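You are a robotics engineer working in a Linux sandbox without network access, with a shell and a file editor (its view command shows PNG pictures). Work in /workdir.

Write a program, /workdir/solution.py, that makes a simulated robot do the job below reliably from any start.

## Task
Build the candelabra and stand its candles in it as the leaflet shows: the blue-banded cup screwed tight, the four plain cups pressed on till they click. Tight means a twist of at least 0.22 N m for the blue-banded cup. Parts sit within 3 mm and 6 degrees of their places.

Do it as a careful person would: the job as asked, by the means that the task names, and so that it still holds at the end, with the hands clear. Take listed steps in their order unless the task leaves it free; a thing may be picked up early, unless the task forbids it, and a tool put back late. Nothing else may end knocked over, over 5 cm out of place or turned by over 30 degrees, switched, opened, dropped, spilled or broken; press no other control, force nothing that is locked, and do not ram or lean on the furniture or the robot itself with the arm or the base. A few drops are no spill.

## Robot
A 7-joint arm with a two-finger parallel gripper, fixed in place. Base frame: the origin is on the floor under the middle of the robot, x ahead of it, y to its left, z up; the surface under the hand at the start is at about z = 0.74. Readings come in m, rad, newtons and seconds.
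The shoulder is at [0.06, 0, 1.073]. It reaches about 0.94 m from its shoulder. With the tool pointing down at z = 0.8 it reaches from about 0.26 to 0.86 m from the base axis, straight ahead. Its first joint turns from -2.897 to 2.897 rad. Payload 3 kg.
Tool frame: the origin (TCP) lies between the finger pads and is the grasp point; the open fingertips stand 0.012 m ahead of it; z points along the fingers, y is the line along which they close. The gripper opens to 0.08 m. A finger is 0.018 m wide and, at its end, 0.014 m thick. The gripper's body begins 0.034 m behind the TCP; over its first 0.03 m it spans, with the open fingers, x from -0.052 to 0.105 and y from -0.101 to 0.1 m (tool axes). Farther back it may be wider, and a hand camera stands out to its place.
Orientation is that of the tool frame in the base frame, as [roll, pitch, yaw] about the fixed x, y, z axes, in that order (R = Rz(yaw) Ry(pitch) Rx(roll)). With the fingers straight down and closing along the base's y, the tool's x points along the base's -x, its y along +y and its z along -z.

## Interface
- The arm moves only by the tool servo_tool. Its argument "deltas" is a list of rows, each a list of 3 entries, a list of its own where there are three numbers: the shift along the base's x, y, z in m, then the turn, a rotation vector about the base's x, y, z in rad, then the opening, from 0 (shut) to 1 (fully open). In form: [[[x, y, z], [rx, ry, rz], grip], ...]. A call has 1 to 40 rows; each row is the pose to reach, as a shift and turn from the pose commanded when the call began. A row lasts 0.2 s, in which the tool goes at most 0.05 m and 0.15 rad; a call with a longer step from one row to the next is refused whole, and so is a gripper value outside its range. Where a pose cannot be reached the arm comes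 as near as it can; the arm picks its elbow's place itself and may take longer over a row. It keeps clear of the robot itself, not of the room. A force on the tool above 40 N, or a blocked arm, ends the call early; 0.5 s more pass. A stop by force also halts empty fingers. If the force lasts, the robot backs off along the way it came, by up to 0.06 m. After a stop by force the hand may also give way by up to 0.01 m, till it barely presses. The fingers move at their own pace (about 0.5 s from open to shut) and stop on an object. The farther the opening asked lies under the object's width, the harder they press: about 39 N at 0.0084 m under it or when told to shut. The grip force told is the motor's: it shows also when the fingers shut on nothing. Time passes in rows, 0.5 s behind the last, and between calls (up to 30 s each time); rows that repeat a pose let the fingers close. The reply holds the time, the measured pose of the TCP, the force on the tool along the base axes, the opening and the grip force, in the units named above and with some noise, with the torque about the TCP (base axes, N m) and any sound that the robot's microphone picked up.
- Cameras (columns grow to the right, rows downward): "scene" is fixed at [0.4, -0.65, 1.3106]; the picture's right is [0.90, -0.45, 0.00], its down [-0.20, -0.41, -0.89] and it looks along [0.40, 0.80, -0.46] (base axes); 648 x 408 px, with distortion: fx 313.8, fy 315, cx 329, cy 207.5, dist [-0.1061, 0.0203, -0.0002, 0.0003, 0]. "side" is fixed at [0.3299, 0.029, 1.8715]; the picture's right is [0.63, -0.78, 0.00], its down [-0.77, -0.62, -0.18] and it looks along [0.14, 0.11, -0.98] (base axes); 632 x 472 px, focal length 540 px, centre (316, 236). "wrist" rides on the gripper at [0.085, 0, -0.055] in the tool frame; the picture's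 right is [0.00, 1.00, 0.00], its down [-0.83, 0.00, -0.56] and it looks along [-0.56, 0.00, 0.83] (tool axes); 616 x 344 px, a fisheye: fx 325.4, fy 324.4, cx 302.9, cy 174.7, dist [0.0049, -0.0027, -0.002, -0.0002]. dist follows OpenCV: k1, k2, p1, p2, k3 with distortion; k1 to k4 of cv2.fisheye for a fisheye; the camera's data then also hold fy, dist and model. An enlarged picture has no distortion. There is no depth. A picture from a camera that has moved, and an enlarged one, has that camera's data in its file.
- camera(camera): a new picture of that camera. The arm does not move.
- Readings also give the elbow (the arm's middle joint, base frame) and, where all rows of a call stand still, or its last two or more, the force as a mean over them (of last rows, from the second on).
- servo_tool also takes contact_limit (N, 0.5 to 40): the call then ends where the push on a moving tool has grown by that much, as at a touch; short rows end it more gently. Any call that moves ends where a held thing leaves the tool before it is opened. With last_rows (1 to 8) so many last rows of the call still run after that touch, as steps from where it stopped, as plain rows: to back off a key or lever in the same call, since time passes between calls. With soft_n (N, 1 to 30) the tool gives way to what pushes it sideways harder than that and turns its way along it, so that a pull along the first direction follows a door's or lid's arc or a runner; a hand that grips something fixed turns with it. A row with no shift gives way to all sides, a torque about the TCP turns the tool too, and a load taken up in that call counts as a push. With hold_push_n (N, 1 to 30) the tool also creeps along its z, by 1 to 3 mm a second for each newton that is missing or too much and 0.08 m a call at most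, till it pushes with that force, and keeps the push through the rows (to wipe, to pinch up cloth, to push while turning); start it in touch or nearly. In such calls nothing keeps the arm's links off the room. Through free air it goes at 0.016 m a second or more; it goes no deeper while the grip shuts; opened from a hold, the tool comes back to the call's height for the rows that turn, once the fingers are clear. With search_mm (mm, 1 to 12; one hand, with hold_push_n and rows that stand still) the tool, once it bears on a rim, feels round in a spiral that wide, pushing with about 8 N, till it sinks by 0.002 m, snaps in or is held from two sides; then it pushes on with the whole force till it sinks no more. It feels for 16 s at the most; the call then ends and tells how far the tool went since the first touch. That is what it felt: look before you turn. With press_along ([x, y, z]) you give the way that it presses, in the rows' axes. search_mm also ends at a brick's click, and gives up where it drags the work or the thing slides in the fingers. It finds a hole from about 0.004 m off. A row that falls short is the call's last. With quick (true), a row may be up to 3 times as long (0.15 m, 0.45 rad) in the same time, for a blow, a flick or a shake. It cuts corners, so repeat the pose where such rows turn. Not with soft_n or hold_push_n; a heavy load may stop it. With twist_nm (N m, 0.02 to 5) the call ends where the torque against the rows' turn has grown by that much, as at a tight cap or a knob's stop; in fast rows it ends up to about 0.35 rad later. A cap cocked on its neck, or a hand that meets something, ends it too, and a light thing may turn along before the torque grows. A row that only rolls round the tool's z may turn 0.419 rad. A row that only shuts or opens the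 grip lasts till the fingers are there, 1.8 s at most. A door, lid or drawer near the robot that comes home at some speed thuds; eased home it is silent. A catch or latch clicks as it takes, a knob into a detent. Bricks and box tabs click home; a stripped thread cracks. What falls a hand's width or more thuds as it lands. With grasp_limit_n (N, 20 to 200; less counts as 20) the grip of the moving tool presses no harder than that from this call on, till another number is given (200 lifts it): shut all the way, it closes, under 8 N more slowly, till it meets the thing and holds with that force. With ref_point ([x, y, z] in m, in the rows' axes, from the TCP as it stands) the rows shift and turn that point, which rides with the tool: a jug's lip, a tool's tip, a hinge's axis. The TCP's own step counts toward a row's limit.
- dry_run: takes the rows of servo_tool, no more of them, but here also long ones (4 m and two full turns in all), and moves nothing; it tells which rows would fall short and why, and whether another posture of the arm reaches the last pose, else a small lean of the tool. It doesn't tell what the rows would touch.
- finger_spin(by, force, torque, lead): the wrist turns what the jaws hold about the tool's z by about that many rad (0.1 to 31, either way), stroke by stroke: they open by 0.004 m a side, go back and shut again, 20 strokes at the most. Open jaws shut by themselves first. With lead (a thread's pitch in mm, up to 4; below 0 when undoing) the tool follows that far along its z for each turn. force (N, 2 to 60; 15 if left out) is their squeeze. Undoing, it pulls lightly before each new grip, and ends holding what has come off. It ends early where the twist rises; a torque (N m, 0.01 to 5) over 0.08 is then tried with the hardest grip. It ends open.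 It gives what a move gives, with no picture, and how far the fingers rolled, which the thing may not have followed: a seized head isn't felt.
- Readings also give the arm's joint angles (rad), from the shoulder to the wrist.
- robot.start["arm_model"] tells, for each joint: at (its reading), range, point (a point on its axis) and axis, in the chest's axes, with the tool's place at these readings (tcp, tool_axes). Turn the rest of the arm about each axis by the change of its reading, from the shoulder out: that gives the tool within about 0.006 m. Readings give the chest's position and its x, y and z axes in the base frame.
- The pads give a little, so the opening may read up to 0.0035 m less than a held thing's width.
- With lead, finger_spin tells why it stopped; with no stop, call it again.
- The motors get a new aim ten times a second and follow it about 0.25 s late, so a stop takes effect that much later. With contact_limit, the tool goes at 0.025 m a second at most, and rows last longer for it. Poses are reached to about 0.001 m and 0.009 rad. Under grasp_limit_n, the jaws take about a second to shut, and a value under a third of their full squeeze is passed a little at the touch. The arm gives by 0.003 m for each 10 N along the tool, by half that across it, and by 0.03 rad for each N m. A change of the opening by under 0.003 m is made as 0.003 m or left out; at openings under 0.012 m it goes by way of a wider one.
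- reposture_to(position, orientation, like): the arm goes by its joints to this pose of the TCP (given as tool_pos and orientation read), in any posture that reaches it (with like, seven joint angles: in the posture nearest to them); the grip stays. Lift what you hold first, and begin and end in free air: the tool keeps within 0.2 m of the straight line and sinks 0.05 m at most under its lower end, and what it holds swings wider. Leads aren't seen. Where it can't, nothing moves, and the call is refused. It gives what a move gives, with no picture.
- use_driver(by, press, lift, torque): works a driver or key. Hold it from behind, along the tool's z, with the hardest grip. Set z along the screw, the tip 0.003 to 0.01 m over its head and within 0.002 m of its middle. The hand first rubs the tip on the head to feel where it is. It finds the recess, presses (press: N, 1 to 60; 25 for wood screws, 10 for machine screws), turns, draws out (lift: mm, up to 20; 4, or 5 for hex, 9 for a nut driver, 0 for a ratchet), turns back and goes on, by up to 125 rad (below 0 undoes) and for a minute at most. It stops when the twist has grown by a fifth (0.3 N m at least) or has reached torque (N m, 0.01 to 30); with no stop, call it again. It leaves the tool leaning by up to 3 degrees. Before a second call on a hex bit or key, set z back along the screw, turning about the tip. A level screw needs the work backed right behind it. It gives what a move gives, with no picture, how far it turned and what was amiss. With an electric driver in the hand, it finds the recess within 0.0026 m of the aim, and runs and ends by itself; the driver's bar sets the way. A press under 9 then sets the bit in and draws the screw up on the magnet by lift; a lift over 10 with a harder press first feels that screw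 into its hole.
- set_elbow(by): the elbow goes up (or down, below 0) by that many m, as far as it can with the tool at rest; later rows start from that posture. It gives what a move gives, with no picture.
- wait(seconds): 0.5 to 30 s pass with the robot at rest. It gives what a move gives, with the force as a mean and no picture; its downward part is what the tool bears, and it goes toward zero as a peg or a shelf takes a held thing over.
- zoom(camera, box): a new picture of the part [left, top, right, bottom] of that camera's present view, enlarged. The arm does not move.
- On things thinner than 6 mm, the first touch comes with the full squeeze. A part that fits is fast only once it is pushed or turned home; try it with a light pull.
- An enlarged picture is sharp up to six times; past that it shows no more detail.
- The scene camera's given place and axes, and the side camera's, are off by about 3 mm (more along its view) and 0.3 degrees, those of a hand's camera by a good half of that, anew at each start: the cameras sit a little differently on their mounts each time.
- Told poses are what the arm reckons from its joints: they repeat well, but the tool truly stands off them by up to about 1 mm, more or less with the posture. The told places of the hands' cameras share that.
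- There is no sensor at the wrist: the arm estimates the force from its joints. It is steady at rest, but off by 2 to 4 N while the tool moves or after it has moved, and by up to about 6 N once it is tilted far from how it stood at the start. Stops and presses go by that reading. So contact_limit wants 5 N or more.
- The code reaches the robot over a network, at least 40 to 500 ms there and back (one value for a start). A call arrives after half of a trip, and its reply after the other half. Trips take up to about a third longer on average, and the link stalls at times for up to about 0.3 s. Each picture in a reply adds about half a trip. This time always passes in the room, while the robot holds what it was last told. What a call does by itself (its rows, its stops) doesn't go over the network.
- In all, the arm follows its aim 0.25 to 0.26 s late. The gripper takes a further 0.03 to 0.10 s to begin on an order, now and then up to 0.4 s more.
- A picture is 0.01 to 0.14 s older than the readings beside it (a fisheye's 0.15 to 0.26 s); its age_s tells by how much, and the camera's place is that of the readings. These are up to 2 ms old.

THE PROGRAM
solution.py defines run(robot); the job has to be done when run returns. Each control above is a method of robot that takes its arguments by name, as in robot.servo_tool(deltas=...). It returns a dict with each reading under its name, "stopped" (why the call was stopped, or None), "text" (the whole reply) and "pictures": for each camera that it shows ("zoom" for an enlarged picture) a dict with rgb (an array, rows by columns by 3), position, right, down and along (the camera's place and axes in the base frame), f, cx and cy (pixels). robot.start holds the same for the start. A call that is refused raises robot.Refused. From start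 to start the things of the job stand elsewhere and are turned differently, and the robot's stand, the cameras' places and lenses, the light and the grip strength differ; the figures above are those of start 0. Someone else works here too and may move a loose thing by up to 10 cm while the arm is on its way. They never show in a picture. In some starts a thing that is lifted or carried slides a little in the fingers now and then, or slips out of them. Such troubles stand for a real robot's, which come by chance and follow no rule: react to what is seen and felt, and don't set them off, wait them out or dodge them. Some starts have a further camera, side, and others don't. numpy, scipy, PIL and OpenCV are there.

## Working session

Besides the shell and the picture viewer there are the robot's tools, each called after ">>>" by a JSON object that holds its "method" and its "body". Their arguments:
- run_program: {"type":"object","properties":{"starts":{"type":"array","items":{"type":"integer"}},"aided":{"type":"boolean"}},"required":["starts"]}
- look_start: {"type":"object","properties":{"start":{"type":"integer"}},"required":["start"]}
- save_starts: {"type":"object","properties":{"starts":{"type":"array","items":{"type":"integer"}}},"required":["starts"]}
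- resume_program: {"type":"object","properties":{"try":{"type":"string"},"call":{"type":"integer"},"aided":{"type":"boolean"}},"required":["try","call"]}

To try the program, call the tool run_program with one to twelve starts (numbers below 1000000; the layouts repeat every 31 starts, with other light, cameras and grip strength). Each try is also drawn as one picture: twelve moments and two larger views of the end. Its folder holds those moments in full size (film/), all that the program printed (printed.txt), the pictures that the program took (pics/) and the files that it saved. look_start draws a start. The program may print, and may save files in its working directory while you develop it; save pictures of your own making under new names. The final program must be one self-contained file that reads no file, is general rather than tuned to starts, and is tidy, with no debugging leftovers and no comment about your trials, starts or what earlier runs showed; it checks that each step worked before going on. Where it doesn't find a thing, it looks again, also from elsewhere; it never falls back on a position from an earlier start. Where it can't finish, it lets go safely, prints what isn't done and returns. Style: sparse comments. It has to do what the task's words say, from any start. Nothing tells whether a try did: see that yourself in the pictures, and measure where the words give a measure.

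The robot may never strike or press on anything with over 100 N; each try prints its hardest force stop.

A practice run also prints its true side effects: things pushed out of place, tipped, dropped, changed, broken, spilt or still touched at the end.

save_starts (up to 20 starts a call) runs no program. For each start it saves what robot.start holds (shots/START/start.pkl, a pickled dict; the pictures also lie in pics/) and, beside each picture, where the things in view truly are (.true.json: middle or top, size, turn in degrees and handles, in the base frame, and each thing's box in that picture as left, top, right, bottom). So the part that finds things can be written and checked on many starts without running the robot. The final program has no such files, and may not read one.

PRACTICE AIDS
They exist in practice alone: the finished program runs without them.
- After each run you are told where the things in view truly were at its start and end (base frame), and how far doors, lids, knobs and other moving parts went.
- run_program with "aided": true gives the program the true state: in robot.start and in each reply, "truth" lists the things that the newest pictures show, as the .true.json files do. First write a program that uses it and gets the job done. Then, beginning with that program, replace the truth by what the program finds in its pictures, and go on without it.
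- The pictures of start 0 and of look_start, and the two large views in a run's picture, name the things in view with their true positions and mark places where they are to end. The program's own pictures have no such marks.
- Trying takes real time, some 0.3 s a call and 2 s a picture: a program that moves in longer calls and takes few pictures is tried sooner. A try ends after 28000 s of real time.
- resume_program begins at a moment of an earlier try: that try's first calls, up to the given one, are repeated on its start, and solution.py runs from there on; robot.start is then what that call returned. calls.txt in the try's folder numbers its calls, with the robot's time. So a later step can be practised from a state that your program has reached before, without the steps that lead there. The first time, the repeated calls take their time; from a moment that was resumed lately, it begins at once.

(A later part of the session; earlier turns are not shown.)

```bash
cd /workdir && ls && wc -l src/* && cat src/a_base.py src/b_shapes.py src/c_parts.py
```

```text
dev
pics
runs
shots
solution.py
src
start0
   85 src/a_base.py
   76 src/b_shapes.py
   79 src/c_parts.py
  166 src/d_view.py
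  220 src/e_arm.py
  130 src/f_room.py
   66 src/g_relief.py
  138 src/h_survey.py
  960 total
"""Builds the candelabra and stands its candles in it, guided by the wrist camera."""
from functools import cache, cached_property
from typing import NamedTuple

import cv2
import numpy as np
from scipy import ndimage
from scipy.spatial.transform import Rotation, Slerp

MM = 1e-3
DEG = np.pi / 180
UP = np.array([0.0, 0.0, 1.0])


class Trouble(Exception):
    """A step did not work out; it may be tried again."""


def unit(v):
    v = np.asarray(v, float)
    return v / (np.linalg.norm(v, axis=-1, keepdims=True) + 1e-12)


def turn(vector):
    return Rotation.from_rotvec(vector).as_matrix()


def turn_between(old, new):
    return Rotation.from_matrix(new @ old.T).as_rotvec()


def level(angle):
    return np.array([np.cos(angle), np.sin(angle), 0.0])


def heading(v):
    return np.arctan2(v[1], v[0])


def wrap(angle, period=2 * np.pi):
    return (angle + period / 2) % period - period / 2


def apart(a, b):
    """Distance seen from above."""
    return np.hypot(a[0] - b[0], a[1] - b[1])


def at_height(p, z):
    return np.array([p[0], p[1], z])


class Pose(NamedTuple):
    p: np.ndarray
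    R: np.ndarray = np.eye(3)

    @property
    def axis(self):
        return self.R[:, 2]

    @property
    def lean(self):
        return np.arccos(np.clip(self.R[2, 2], -1, 1))

    def __matmul__(self, other):
        return Pose(self.point(other.p), self.R @ other.R)

    def inverse(self):
        return Pose(-self.p @ self.R, self.R.T)

    def point(self, local):
        return self.p + np.asarray(local) @ self.R.T

    def local(self, point):
        return (point - self.p) @ self.R

    def along(self, distance):
        return self.p + self.axis * distance

    def shifted(self, by):
        return Pose(self.p + by, self.R)

    def turned(self, vector, about):
        R = turn(vector)
        return Pose(about + R @ (self.p - about), R @ self.R)


class Shape:
    """A turned part, given by its section in mm: (radius, height), from the bottom's middle
    outward, up, and inward again. The corners listed in rings show as edges from any side."""

    def __init__(self, section, rings=(), seen=(0, np.inf)):
        self.section = np.array(section, float) * MM
        self.rings = self.section[list(rings)]
        self.seen = np.array(seen) * MM
        self.radius, self.height = self.section.max(0)
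        solid = np.zeros((int(self.height / MM * 4) + 9, int(self.radius / MM * 4) + 9), np.uint8)
        cv2.fillPoly(solid, [np.round(self.section / MM * 4 + 4).astype(np.int32)], 1)
        solid[:, :4] = solid[:, 4:5]
        self.solid = cv2.erode(solid, np.ones((3, 3))) > 0
        points, normals = [], []
        for a, b in zip(self.section[:-1], self.section[1:]):
            count = max(2, int(np.linalg.norm(b - a) / (0.8 * MM)))
            points += list(np.linspace(a, b, count))
            normals += [unit([b[1] - a[1], a[0] - b[0]])] * count
        self.points, self.normals = np.array(points), np.array(normals)

    def edges(self, eye, step):
        """Points and directions of the edges that show from eye, all in the part's frame."""
        far, facing = np.hypot(*eye[:2]) + 1e-9, heading(eye)
        (r, h), (nr, nh) = self.points.T, self.normals.T
        angles = np.arange(0, 2 * np.pi, min(step / self.radius, 0.3))
        front = nr[:, None] * (far * np.cos(angles) - r[:, None]) + (nh * (eye[2] - h))[:, None] > 0
        i, j = np.nonzero(front[1:] != front[:-1])
        corner = np.abs(r[i + 1] - r[i]) + np.abs(h[i + 1] - h[i]) < 1e-9
        circles = [np.c_[r[i], h[i], angles[j]][corner]]
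        for ring in self.rings:
            circles.append(np.c_[np.tile(ring, (len(angles), 1)), angles])
        cr, ch, ca = np.unique(np.vstack(circles), axis=0).T
        every = np.maximum(1, np.sqrt(self.radius / np.maximum(cr, MM))).astype(int)
        keep = (np.round(ca / angles[1]) % every == 0) & (cr > MM)
        cr, ch, ca = cr[keep], ch[keep], ca[keep] + facing
        X = np.c_[cr * np.cos(ca), cr * np.sin(ca), ch]
        T = np.c_[-np.sin(ca), np.cos(ca), 0 * ca]
        cosine = (r - nh * (eye[2] - h) / np.where(nr == 0, 1e-9, nr)) / far
        flank = np.nonzero(np.abs(cosine) < 1)[0]
        if len(flank):
            shown = 0.8 * MM * np.hypot(far, 1e-9) / np.linalg.norm(eye - [0, 0, self.height / 2])
            flank = flank[::max(1, int(step / max(shown, 0.2 * MM)))]
            a = facing + np.r_[1, -1][:, None] * np.arccos(cosine[flank])
            a, k = a.ravel(), np.tile(flank, 2)
            X = np.vstack([X, np.c_[r[k] * np.cos(a), r[k] * np.sin(a), h[k]]])
            T = np.vstack([T, np.c_[-nh[k] * np.cos(a), -nh[k] * np.sin(a), nr[k]]])
        ray = unit(eye - X)
        walk = np.arange(0.8 * MM, np.hypot(2 * self.radius, self.height), 0.8 * MM)
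        Q = X[:, None] + ray[:, None] * walk[:, None]
        rows = np.clip(Q[..., 2] / MM * 4 + 4.5, 0, self.solid.shape[0] - 1).astype(int)
        cols = np.clip(np.hypot(Q[..., 0], Q[..., 1]) / MM * 4 + 4.5, 0, self.solid.shape[1] - 1).astype(int)
        keep = ~self.solid[rows, cols].any(1) & (np.abs((T * ray).sum(1)) < 0.995)
        keep &= (X[:, 2] >= self.seen[0]) & (X[:, 2] <= self.seen[1])
        return X[keep], T[keep]

    @cached_property
    def surface(self):
        angles = np.arange(0, 2 * np.pi, 1.4 * MM / self.radius)
        r, h = self.points.T[:, :, None]
        return np.stack([r * np.cos(angles), r * np.sin(angles), h + 0 * angles], -1).reshape(-1, 3)


class Group:
    """Several turned parts with parallel axes, each with its place in mm."""

    def __init__(self, *members):
        self.members = [(shape, np.array(place, float) * MM) for shape, place in members]
        self.radius = max(shape.radius + np.hypot(*place[:2]) for shape, place in self.members)
        self.height = max(shape.height + place[2] for shape, place in self.members)
        self.surface = np.vstack([shape.surface + place for shape, place in self.members])

    def edges(self, eye, step):
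        found = [(shape.edges(eye - place, step), place) for shape, place in self.members]
        return np.vstack([X + place for (X, _), place in found]), np.vstack([T for (_, T), _ in found])


CUP_FOOT = [(0, 10), (4.2, 10), (4.2, 1), (5.2, 0), (9.4, 0), (9.3, 3), (7.9, 6), (8.4, 11), (13.7, 17)]
CUP_MOUTH = [(14.1, 35), (15.5, 36.7), (15.5, 38), (12.5, 38), (11.3, 35), (11.3, 18), (0, 18)]

FOOT = Shape([(0, 0), (62.8, 0), (62.8, 4.5), (40, 11), (20, 20.5), (20, 26), (0, 26)], rings=(2,))
ROD = Shape([(0, 0), (3.8, 0), (3.8, 175), (4, 175.3), (4, 186.6), (3, 189), (0, 189)], rings=(5,), seen=(175.2, 190))
STEM = Shape([(4.6, 1.5), (6, 0), (17.8, 0), (17.8, 3), (18.8, 10.5), (21.5, 19.5), (26.1, 37.3), (28, 47),
              (26.5, 54), (23.6, 59.2), (18.9, 63.3), (13, 66.3), (13, 70), (6, 70), (4.6, 68.5), (4.6, 1.5)],
             rings=(2, 12, 13, 14))
COLLAR = Shape([(4.4, 1.2), (5.6, 0), (16, 0), (16, 4), (13, 7), (16, 10), (16, 14), (5.6, 14), (4.4, 12.8),
                (4.4, 1.2)], rings=(6, 7, 8))
HUB = Shape([(4.4, 1.2), (5.6, 0), (13, 0), (13, 30), (5.6, 30), (4.4, 28.8), (4.4, 1.2)], rings=(3, 4, 5))
SEAT = Shape([(0, 14), (4, 14), (11.8, 17), (12, 20), (4, 20), (4, 32.5), (2.8, 35), (0, 35)],
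             rings=(3, 6), seen=(16, 36))
BALL = Shape([(4.6, 1.6), (6.2, 0), (10, 0.6), (14, 3.7), (17.2, 9), (18.4, 16), (17.2, 23), (14, 28.3),
              (10, 31.4), (6.2, 32), (4.6, 30.3), (4.6, 1.6)], rings=(10,))
PAN = Shape([(4.6, 0), (12, 0), (27.5, 7), (27.7, 10), (20, 6.3), (4.6, 4.5), (4.6, 0)], rings=(3, 4))
CUP = Shape(CUP_FOOT + CUP_MOUTH, rings=(4, 8, 11, 12))
BLUE_CUP = Shape(CUP_FOOT + [(17.7, 18.8), (17.9, 31), (14, 31)] + CUP_MOUTH, rings=(4, 14, 15))
CANDLE = Shape([(0, 0), (10.5, 0), (10.5, 85.7), (3, 100), (0, 100)], seen=(22, 101))
PEG = Shape([(0, 20), (4, 20), (4, 32.5), (2.8, 35), (0, 35)], rings=(3,), seen=(25, 36))
ARM_KNOT = Shape([(0, 0), (5, 0), (5, 17), (0, 17)], seen=(-2, -1))
ARM_ENDS = [88 * level(k * 90 * DEG) for k in range(4)]
BRANCH = Group((HUB, (0, 0, 0)), *((SEAT, end) for end in ARM_ENDS))
BRANCH.surface = np.vstack([BRANCH.surface] + [ARM_KNOT.surface + end * MM * share
                                               for end in ARM_ENDS for share in np.arange(0.15, 0.9, 0.06)])
STAND = Group((FOOT, (0, 0, 0)), (ROD, (0, 0, 0)))


class Kind(NamedTuple):
    """grip: where the pads take it, above its bottom, and span: its width there, in mm.
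    tilts: of the hand that fits it, and rests: the leans at which it stays put, in degrees.
    perch: its bottom's height on the table and on its wooden holder, in mm."""
    name: str
    model: Shape
    colour: str
    grip: float = 0
    span: float = 0
    tilts: tuple = (0, 12, -12, 22, -22)
    rests: tuple = (0,)
    perch: tuple = (0, 8)


KINDS = {kind.name: kind for kind in (
    Kind("foot", STAND, "brass"),
    Kind("stem", STEM, "china", 46, 56, (-39,), (0, 78)),
    Kind("collar", COLLAR, "brass", 7, 32, (-39,), (0, 90)),
    Kind("branch", BRANCH, "brass", 24, 26, (0,), perch=(15, 23)),
    Kind("ball", BALL, "china", 17, 37, rests=(0, 90)),
    Kind("pan", PAN, "china", 8.5, 55.5, rests=(0, 180), perch=(0, 20)),
    Kind("blue-banded cup", BLUE_CUP, "blue", 25, 36, (0,), (0, 90, 180)),
    Kind("plain cup", CUP, "brass", 24, 30, rests=(0, 87.5, 180)),
    Kind("blue candle", CANDLE, "blue", 77, 21, rests=(0, 90), perch=(0, 6)),
    Kind("cream candle", CANDLE, "cream", 77, 21, rests=(0, 90), perch=(0, 6)))}


class Part:
    def __init__(self, kind, pose):
        self.kind, self.pose = kind, pose

    @property
    def centre(self):
        return self.pose.along(self.kind.model.height / 2)

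    @property
    def surface(self):
        return self.pose.point(self.kind.model.surface)

    @property
    def upright(self):
        return self.pose.lean < 20 * DEG


def resting(kind, place, support, lean, toward):
    """The pose of a part that rests on the level support with its middle over place."""
    R = turn(UP * toward) @ turn([0, lean, 0])
    pose = Pose(place - R[:, 2] * kind.model.height / 2, R)
    return pose.shifted(UP * (support - pose.point(kind.model.surface)[:, 2].min()))
```

```bash
cd /workdir && cat src/d_view.py src/e_arm.py
```

```text
def lookup(image, u, v):
    """Bilinear samples of an image at arrays of columns and rows."""
    shape = np.shape(u)
    count = int(np.prod(shape))
    flat = [np.resize(np.asarray(a, np.float32).ravel(), (count // 1024 + 1, 1024)) for a in (u, v)]
    out = cv2.remap(image, *flat, cv2.INTER_LINEAR, borderMode=cv2.BORDER_REPLICATE)
    return out.reshape(-1, *image.shape[2:])[:count].reshape(shape + image.shape[2:])


class View:
    """A picture with its camera. hidden(points) tells which points the hand covers."""

    def __init__(self, picture, camera, hidden=None):
        self.rgb = np.asarray(picture["rgb"])[..., :3].astype(np.float32)
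        self.camera, self.eye, self.hidden = camera, camera.p, hidden
        self.f, self.fy = picture["f"], picture.get("fy") or picture["f"]
        self.centre = picture["cx"] - 0.5, picture["cy"] - 0.5
        self.fisheye = picture["dist"] if picture.get("model") == "fisheye" else None
        logs = np.log(cv2.GaussianBlur(self.rgb, (0, 0), 0.8) + 8)
        r, g, b = logs.transpose(2, 0, 1)
        self.tones = np.dstack([r - g, g - b, g])
        self.contrast = np.dstack([2 * (r - g), 1.5 * (g - b), (r + g + b) / 3])

    def bent(self, angle):
        return angle * np.polyval([*self.fisheye[::-1], 1], angle ** 2)

    def project(self, points):
        d = self.camera.local(points)
        if self.fisheye is None:
            scale = 1 / np.maximum(d[..., 2], 1e-6)
        else:
            off = np.hypot(d[..., 0], d[..., 1]) + 1e-12
            scale = self.bent(np.arctan2(off, d[..., 2])) / off
        return self.centre[0] + self.f * scale * d[..., 0], self.centre[1] + self.fy * scale * d[..., 1]

    def ray(self, u, v):
        x, y = (u - self.centre[0]) / self.f, (v - self.centre[1]) / self.fy
        z = np.ones_like(x)
        if self.fisheye is not None:
            off = np.hypot(x, y) + 1e-12
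            z = off / np.tan(off * off / self.bent(off))
        return unit(np.stack([x, y, z], -1)) @ self.camera.R.T

    def on_level(self, u, v, z):
        ray = self.ray(u, v)
        return self.eye + ray * ((z - self.eye[2]) / np.minimum(ray[..., 2:], -1e-3))

    def inside(self, u, v, margin=2):
        rows, cols = self.rgb.shape[:2]
        return (u >= margin) & (u <= cols - 1 - margin) & (v >= margin) & (v <= rows - 1 - margin)

    def shows(self, points):
        seen = self.inside(*self.project(points), margin=4)
        return seen & ~self.hidden(points) if self.hidden else seen

    def pixel(self, point):
        """The size of a pixel at that point."""
        return np.linalg.norm(point - self.eye) / self.f

    def outline(self, model, pose, step):
        """The model's visible edge points, with the directions along and across the edges."""
        X, T = model.edges(pose.local(self.eye), step)
        X, T = pose.point(X), T @ pose.R.T
        seen = self.shows(X)
        ray = unit(X[seen] - self.eye)
        across = unit(np.cross(T[seen], ray))
        return X[seen], np.cross(ray, across), across

    def crossings(self, X, along, across, reach):
        """Offsets and strengths of the edges that run like the model's within reach of its points."""
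        pixel = max(self.pixel(X.mean(0)), 0.08 * MM)
        count = int(reach / pixel) + 4
        s = np.arange(-count, count + 1) * pixel
        side = np.array([-2.0, 0.0, 2.0]) * pixel
        strip = X[:, None, None] + across[:, None, None] * s[:, None, None] + along[:, None, None] * side[:, None]
        tones = lookup(self.contrast, *self.project(strip))
        mean = tones.mean(2)
        rise = np.linalg.norm(mean[:, 2:] - mean[:, :-2], axis=-1)
        slant = np.linalg.norm(tones[:, 1:-1, 2] - tones[:, 1:-1, 0], axis=-1) / 2
        a, b, c = rise[:, :-2], rise[:, 1:-1], rise[:, 2:]
        peak = (b >= a) & (b > c) & (slant[:, 1:-1] < 0.5 * b)
        offset = s[2:-2] + pixel * np.clip(0.5 * (a - c) / np.minimum(a - 2 * b + c, -1e-9), -0.5, 0.5)
        floor = 0.012 + np.percentile(rise, 30, axis=1, keepdims=True)
        over = np.maximum(b - floor, 0)
        return offset, peak * over / (over + 0.04)


class Match(NamedTuple):
    pose: Pose
    score: float


def freedom(shifts=(), turns=()):
    """The ways a pose may change, each vector as long as the change to be expected."""
    return np.array([np.r_[s, 0, 0, 0] for s in shifts] + [np.r_[0, 0, 0, t] for t in turns]).reshape(-1, 6).T


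def refine(views, model, pose, free, reach=2 * MM):
    """Draws the model onto the pictures' edges. The score is the share of its outline that is there."""
    pivot, moved, score = model.height / 2, np.zeros(free.shape[1]), 0.0
    for span in (reach, reach / 2, 0.6 * MM):
        centre = pose.along(pivot)
        slopes, offsets, strengths, grains = [], [], [], []
        for view in views:
            X, along, across = view.outline(model, pose, max(1.2 * MM, 3 * view.pixel(centre)))
            if len(X) < 8:
                continue
            offset, strength = view.crossings(X, along, across, 1.5 * span + view.pixel(centre))
            best = np.argsort(-strength, axis=1)[:, :6]
            offsets.append(np.take_along_axis(offset, best, 1))
            strengths.append(np.take_along_axis(strength, best, 1))
            slopes.append(np.c_[across, np.cross(X - centre, across)] @ free)
            grains.append(np.full(len(X), max(0.22 * MM, 0.7 * view.pixel(centre))))
        if not slopes:
            return Match(pose, 0.0)
        J, offset, strength, grain = np.vstack(slopes), np.vstack(offsets), np.vstack(strengths), np.hstack(grains)
        change, index = np.zeros(free.shape[1]), np.arange(len(J))
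        for width in np.geomspace(span, span / 3, 8):
            width = np.maximum(width, grain)
            pull = strength * np.exp(-0.5 * ((offset - (J @ change)[:, None]) / width[:, None]) ** 2)
            pick = pull.argmax(1)
            weight = pull[index, pick] / (4 * width) ** 2
            change = np.linalg.solve(J.T @ (J * weight[:, None]) + np.eye(len(change)),
                                     J.T @ (weight * offset[index, pick]) - moved)
        moved += change
        step = free @ change
        pose = pose.turned(step[3:], centre).shifted(step[:3])
        near = np.abs(offset - (J @ change)[:, None]) < 1.6 * grain[:, None]
        score = np.minimum(1, 2 * (strength * near).max(1)).mean()
    return Match(pose, score)


def scan(view, model, poses, spread, ways=np.eye(3)[:2], keep=3):
    """Slides each pose over a grid of shifts and returns those that best meet the picture's edges."""
    centre = poses[0].along(model.height / 2)
    pitch = max(spread / 22, 0.8 * MM, view.pixel(centre))
    smooth = cv2.GaussianBlur(view.contrast, (0, 0), max(0.5, 0.55 * pitch / view.pixel(centre)))
    gx, gy = (cv2.Sobel(smooth, -1, *d) * (pitch / view.pixel(centre) / 4) for d in ((1, 0), (0, 1)))
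    xx, yy, xy = (gx * gx).sum(2), (gy * gy).sum(2), (gx * gy).sum(2)
    size = np.hypot(xx - yy, 2 * xy) + 1e-9
    weight = np.sqrt(size) / (np.sqrt(size) + 0.08) / size
    field = np.dstack([(xx - yy) * weight, 2 * xy * weight])
    ticks = np.arange(-round(spread / pitch), round(spread / pitch) + 1) * pitch
    shifts = np.stack(np.meshgrid(ticks, ticks), -1) @ np.asarray(ways)
    found = []
    for pose in poses:
        X, _, across = view.outline(model, pose, max(3 * MM, 2 * pitch))
        if len(X) < 8:
            continue
        u, v = view.project(X)
        u2, v2 = view.project(X + across * MM)
        angle = 2 * np.arctan2(v2 - v, u2 - u)
        U, V = view.project(X + shifts[:, :, None])
        agree = (lookup(field, U, V) * np.c_[np.cos(angle), np.sin(angle)]).sum(-1)
        score = (np.maximum(agree, 0) * view.inside(U, V)).mean(-1)
        for i, j in zip(*np.nonzero(score == ndimage.maximum_filter(score, 5))):
            found.append(Match(pose.shifted(shifts[i, j]), score[i, j]))
    return [match.pose for match in sorted(found, key=lambda m: -m.score)[:keep]]


def locate(views, model, poses, free, spread, ways=np.eye(3)[:2], keep=3):
    starts = scan(views[0], model, poses, spread, ways, keep)
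    matches = [refine(views, model, pose, free, max(1.5 * MM, spread / 20)) for pose in starts]
    return max(matches, key=lambda m: m.score, default=Match(poses[0], 0.0))


class Chain:
    """The arm's kinematics, for many poses at once."""

    def __init__(self, start):
        model, chest = start["arm_model"], np.array(start["chest position"])
        self.rest = np.array(model["at"])
        self.axes, self.points = unit(model["axis"]), np.array(model["point"]) + chest
        self.shoulder = self.points[0]
        self.tool = Pose(np.array(model["tcp"]) + chest, np.array(model["tool_axes"]).T)
        self.low, self.high = np.array(model["range"]).T
        self.low[[0, 3]], self.high[[0, 3]] = (-2.0, 0.65), (2.0, 2.9)  # clear of the stand, the elbow well bent

    def forward(self, q):
        """The tool's places and axes, and a point on each joint with its axis."""
        R, shift, points, axes = np.tile(np.eye(3), (len(q), 1, 1)), 0, [], []
        for i, (point, axis) in enumerate(zip(self.points, self.axes)):
            points.append(R @ point + shift)
            axes.append(R @ axis)
            R = R @ turn(np.outer(q[:, i] - self.rest[i], axis))
            shift = points[-1] - R @ point
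        return R @ self.tool.p + shift, R @ self.tool.R, np.stack(points, 1), np.stack(axes, 1)

    def solve(self, poses, q=None, steps=45):
        """Joint angles for the poses, and how far they stay from their ends (below 0: out of reach)."""
        p, R = np.array([pose.p for pose in poses]), np.array([pose.R for pose in poses])
        if q is None:
            middle = (self.low[6] + self.high[6]) / 2
            q = np.tile([0, 0.1, 0, 2, 0, 1, 0], (len(p), 1))
            q[:, 0] = heading((p - self.shoulder).T)
            q[:, 6] = middle + wrap(q[:, 0] - np.arctan2(-R[:, 0, 1], R[:, 1, 1]) - middle)
        q = np.broadcast_to(q, (len(p), 7))
        for step in range(steps):
            now, axes_now, points, axes = self.forward(q)
            miss = np.c_[p - now, 0.25 * Rotation.from_matrix(R @ axes_now.transpose(0, 2, 1)).as_rotvec()]
            J = np.concatenate([np.cross(axes, now[:, None] - points), 0.25 * axes], 2)
            inverse = J @ np.linalg.inv(J.transpose(0, 2, 1) @ J + 1e-4 * np.eye(6))
            wish = 0.5 * (np.maximum(self.low + 0.4 - q, 0) - np.maximum(q - self.high + 0.4, 0))
            wish[:, 0], wish[:, 2] = 0, -0.12 * q[:, 2]
            wish *= step < steps - 7
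            change = wish + (inverse @ (miss - (wish[:, None] @ J)[:, 0])[..., None])[..., 0]
            change /= np.maximum(1, np.abs(change).max(1, keepdims=True) / 0.25)
            q = np.clip(q + change, self.low, self.high)
        slack = np.minimum(q - self.low, self.high - q).min(1)
        return q, np.where((np.linalg.norm(miss, axis=1) < MM) & (slack > 0), slack, -1)

    def forearm(self, q):
        """Points along the forearm, from the wrist on."""
        points = self.forward(q)[2]
        return np.linspace(points[:, 4], points[:, 3], 7, axis=1)[:, :6]


def hand_blocks(width):
    """The hand as rounded blocks in the tool's frame: middles, half sizes, radii. Fingers come first."""
    w = width / 2 / MM
    blocks = np.array([
        (-9, 9, w, w + 14, -7, 12, 0), (-9, 9, -w - 14, -w, -7, 12, 0),
        (-10, 10, w + 2, w + 20, -20, -7, 0), (-10, 10, -w - 20, -w - 2, -20, -7, 0),
        (-11, 11, w + 2, w + 28, -40, -20, 0), (-11, 11, -w - 28, -w - 2, -40, -20, 0),
        (-14, 14, -98, 94, -50, -40, 6), (-16, 16, -94, 90, -92, -55, 10), (-50, -28, -12, 12, -79, -47, 2),
        (89, 90, -6, 6, -66, -66, 18), (55, 72, -3, 3, -80, -78, 7), (25, 52, -3, 3, -92, -88, 7),
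        (0, 0, 0, 0, -225, -140, 47), (-15, 15, -80, -40, -140, -125, 12)]) * MM
    low, high = blocks[:, 0:6:2], blocks[:, 1:6:2]
    return (low + high) / 2, (high - low) / 2, blocks[:, 6]


def tool_axes(facing, tilt=0.0):
    """Axes of a hand whose camera looks toward facing. Tilt swings the fingers that way too."""
    return turn(UP * facing) @ turn([0, -tilt, 0]) @ np.diag([-1.0, 1.0, -1.0])


class Dropped(Trouble):
    """The held part has left the fingers."""


class Arm:
    OPEN = 80 * MM

    def __init__(self, robot):
        self.robot, self.chain = robot, Chain(robot.start)
        self.opening = self.OPEN
        self.note(robot.start)

    def note(self, reply):
        self.reply, self.width, self.q = reply, reply["width"], np.array(reply["joint angles"])
        self.pose = Pose(np.array(reply["tool_pos"]), Rotation.from_euler("xyz", reply["orientation"]).as_matrix())
        return reply

    def run(self, poses, **options):
        """Sends poses as rows. Tells whether a contact cut them short."""
        origin = self.pose
        for first in range(0, len(poses), 40):
            rows = [[(pose.p - origin.p).tolist(), turn_between(origin.R, pose.R).tolist(), self.opening / self.OPEN]
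                    for pose in poses[first:first + 40]]
            reply = self.note(self.robot.servo_tool(deltas=rows, **options))
            if "left the tool" in (reply["stopped"] or ""):
                raise Dropped("the part slipped out of the fingers")
            if reply["stopped"]:
                return True
            if "out of reach" in reply["text"] and np.linalg.norm(self.pose.p - poses[:first + 40][-1].p) > 2 * MM:
                raise Trouble("a pose was out of reach")
            origin = poses[first:first + 40][-1]
        return False

    def follow(self, path, speed=0.2, **options):
        """Goes through the poses of path, starting and ending softly."""
        path = [self.pose, *path]
        cost = [max(np.linalg.norm(b.p - a.p) / speed, np.linalg.norm(turn_between(a.R, b.R)) / 0.6, 1e-6)
                for a, b in zip(path, path[1:])]
        times = np.r_[0, np.cumsum(cost)]
        count = int(times[-1] / 0.2) + 3
        pace = np.minimum(np.minimum(np.arange(count) + 1, np.arange(count, 0, -1)), 3)
        at = np.cumsum(pace) / pace.sum() * times[-1]
        places = np.array([np.interp(at, times, column) for column in np.array([pose.p for pose in path]).T]).T
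        axes = Slerp(times, Rotation.from_matrix([pose.R for pose in path]))(np.minimum(at, times[-1])).as_matrix()
        return self.run([*map(Pose, places, axes), path[-1]], **options)

    def move(self, *path, speed=0.2):
        if self.follow(path, speed):
            raise Trouble("the arm met something on its way")

    def feel(self, goal, limit=7, speed=0.02):
        """Moves slowly toward goal and tells whether it touched something."""
        return self.follow([goal], speed, contact_limit=limit)

    def rise(self, by, speed=0.1):
        self.move(self.pose.shifted(UP * by), speed=speed)

    def rise_to(self, z):
        """Goes up to that height, drawing the hand in where it would be out of reach."""
        if self.pose.p[2] < z:
            inward = -level(heading(self.pose.p - self.chain.shoulder))
            goals = [Pose(at_height(self.pose.p + inward * d, z), self.pose.R) for d in np.arange(0, 0.25, 0.03)]
            self.move(goals[np.argmax(np.minimum(self.chain.solve(goals, self.q)[1], 0.1))])

    def fingers(self, opening):
        self.opening = float(np.clip(opening, 0, self.OPEN))
        self.run([self.pose] * 3)

    def reposture(self, pose, q):
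        angles = Rotation.from_matrix(pose.R).as_euler("xyz")
        try:
            self.robot.reposture_to(position=pose.p.tolist(), orientation=angles.tolist(), like=q.tolist())
        except self.robot.Refused:
            return False
        self.note(self.robot.wait(seconds=0.5))
        return True


class Pads:
    """The edges of the open fingers' pads that face the camera, in the tool's frame."""
    height = 0.0
    LINES = np.array([[(8.8, 49.1, -5), (8.8, 49.1, 8)], [(8.8, 41, 9.3), (8.8, 48, 9.3)],
                      [(8.8, 41, -5.8), (8.8, 48, -5.8)], [(-8, 48.15, -5.8), (8, 48.15, -5.8)],
                      [(-8.4, 41, -5.8), (-8.4, 47.5, -5.8)]]) * MM

    def edges(self, eye, step):
        lines = np.vstack([self.LINES, self.LINES * [1, -1, 1]])
        return (np.linspace(lines[:, 0], lines[:, 1], 10, axis=1).reshape(-1, 3),
                np.repeat(unit(lines[:, 1] - lines[:, 0]), 10, axis=0))


class Camera:
    """The wrist camera, brought into line with the arm's readings and with the fingers."""
    MOUNT = Pose(np.array([0.085, 0, -0.055]), np.array([[0, 1, 0], unit([-125, 0, -85]), unit([-85, 0, 125])]).T)

    def __init__(self, arm):
        self.arm, self.mount, self.errors = arm, self.MOUNT, []
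        self.last = self.view(arm.robot.start["pictures"]["wrist"])

    def view(self, picture):
        told = Pose(np.array(picture["position"]), np.array([picture[k] for k in ("right", "down", "along")]).T)
        expected = self.arm.pose @ self.MOUNT
        self.where=getattr(self,'where',[])+[told.p]
        self.errors.append(np.r_[expected.p - told.p, turn_between(told.R, expected.R)])
        error = np.median(self.errors, axis=0)
        tool = self.arm.pose = Pose(told.p + error[:3], turn(error[3:]) @ told.R) @ self.MOUNT.inverse()
        middle, half, _ = (part[:6] for part in hand_blocks(self.arm.width))

        def hidden(points):
            start = self.mount.p - middle
            way = (tool.local(points) - self.mount.p)[..., None, :] + 1e-9
            a, b = (-half - 1.5 * MM - start) / way, (half + 1.5 * MM - start) / way
            return (np.minimum(a, b).max(-1) < np.minimum(np.maximum(a, b).min(-1), 1)).any(-1)

        return View(picture, tool @ self.mount, hidden)

    def wide(self):
        self.last = self.view(self.arm.robot.camera(camera="wrist")["pictures"]["wrist"])
        return self.last

    def close(self, point, radius):
        """An enlarged picture of what lies within radius of point."""
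        camera = self.arm.pose @ self.mount
        u, v = self.last.project(self.last.camera.point(camera.local(point)))
        half = max(25, self.last.f * radius / np.linalg.norm(point - camera.p))
        if not self.last.inside(u, v):
            raise Trouble("the place is out of the camera's sight")
        rows, cols = self.last.rgb.shape[:2]
        box = np.clip([u - half, v - half, u + half, v + half], 0, [cols, rows] * 2).astype(int).tolist()
        return self.view(self.arm.robot.zoom(camera="wrist", box=box)["pictures"]["zoom"])

    def calibrate(self):
        """Finds the camera's true place on the hand from the open fingers. Tells how well they showed."""
        views = [self.close(self.arm.pose.point([0, y, 0]), 22 * MM) for y in (-46 * MM, 46 * MM)]
        tool, (right, down, along) = self.arm.pose, views[0].camera.R.T
        for view in views:
            view.hidden = None
        free = freedom([2 * MM * right, 2 * MM * down, 4 * MM * along])
        starts = [tool.shifted((along * a + down * d) * MM) for a in (-6, -2, 2, 6) for d in (-1.5, 1.5)]
        best = max((refine(views, Pads(), start, free) for start in starts), key=lambda m: m.score)
        if best.score > 0.7:
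            self.mount = self.mount.shifted(-tool.local(best.pose.p))
        return best.score

    def aimed(self, point, distance, facing, slant=0.0):
        """The tool's pose from which the camera looks at point, slant off the vertical."""
        R = tool_axes(facing, slant - np.arccos(self.mount.R[2, 2]))
        return Pose(point - R @ (self.mount.p + self.mount.axis * distance), R)
```

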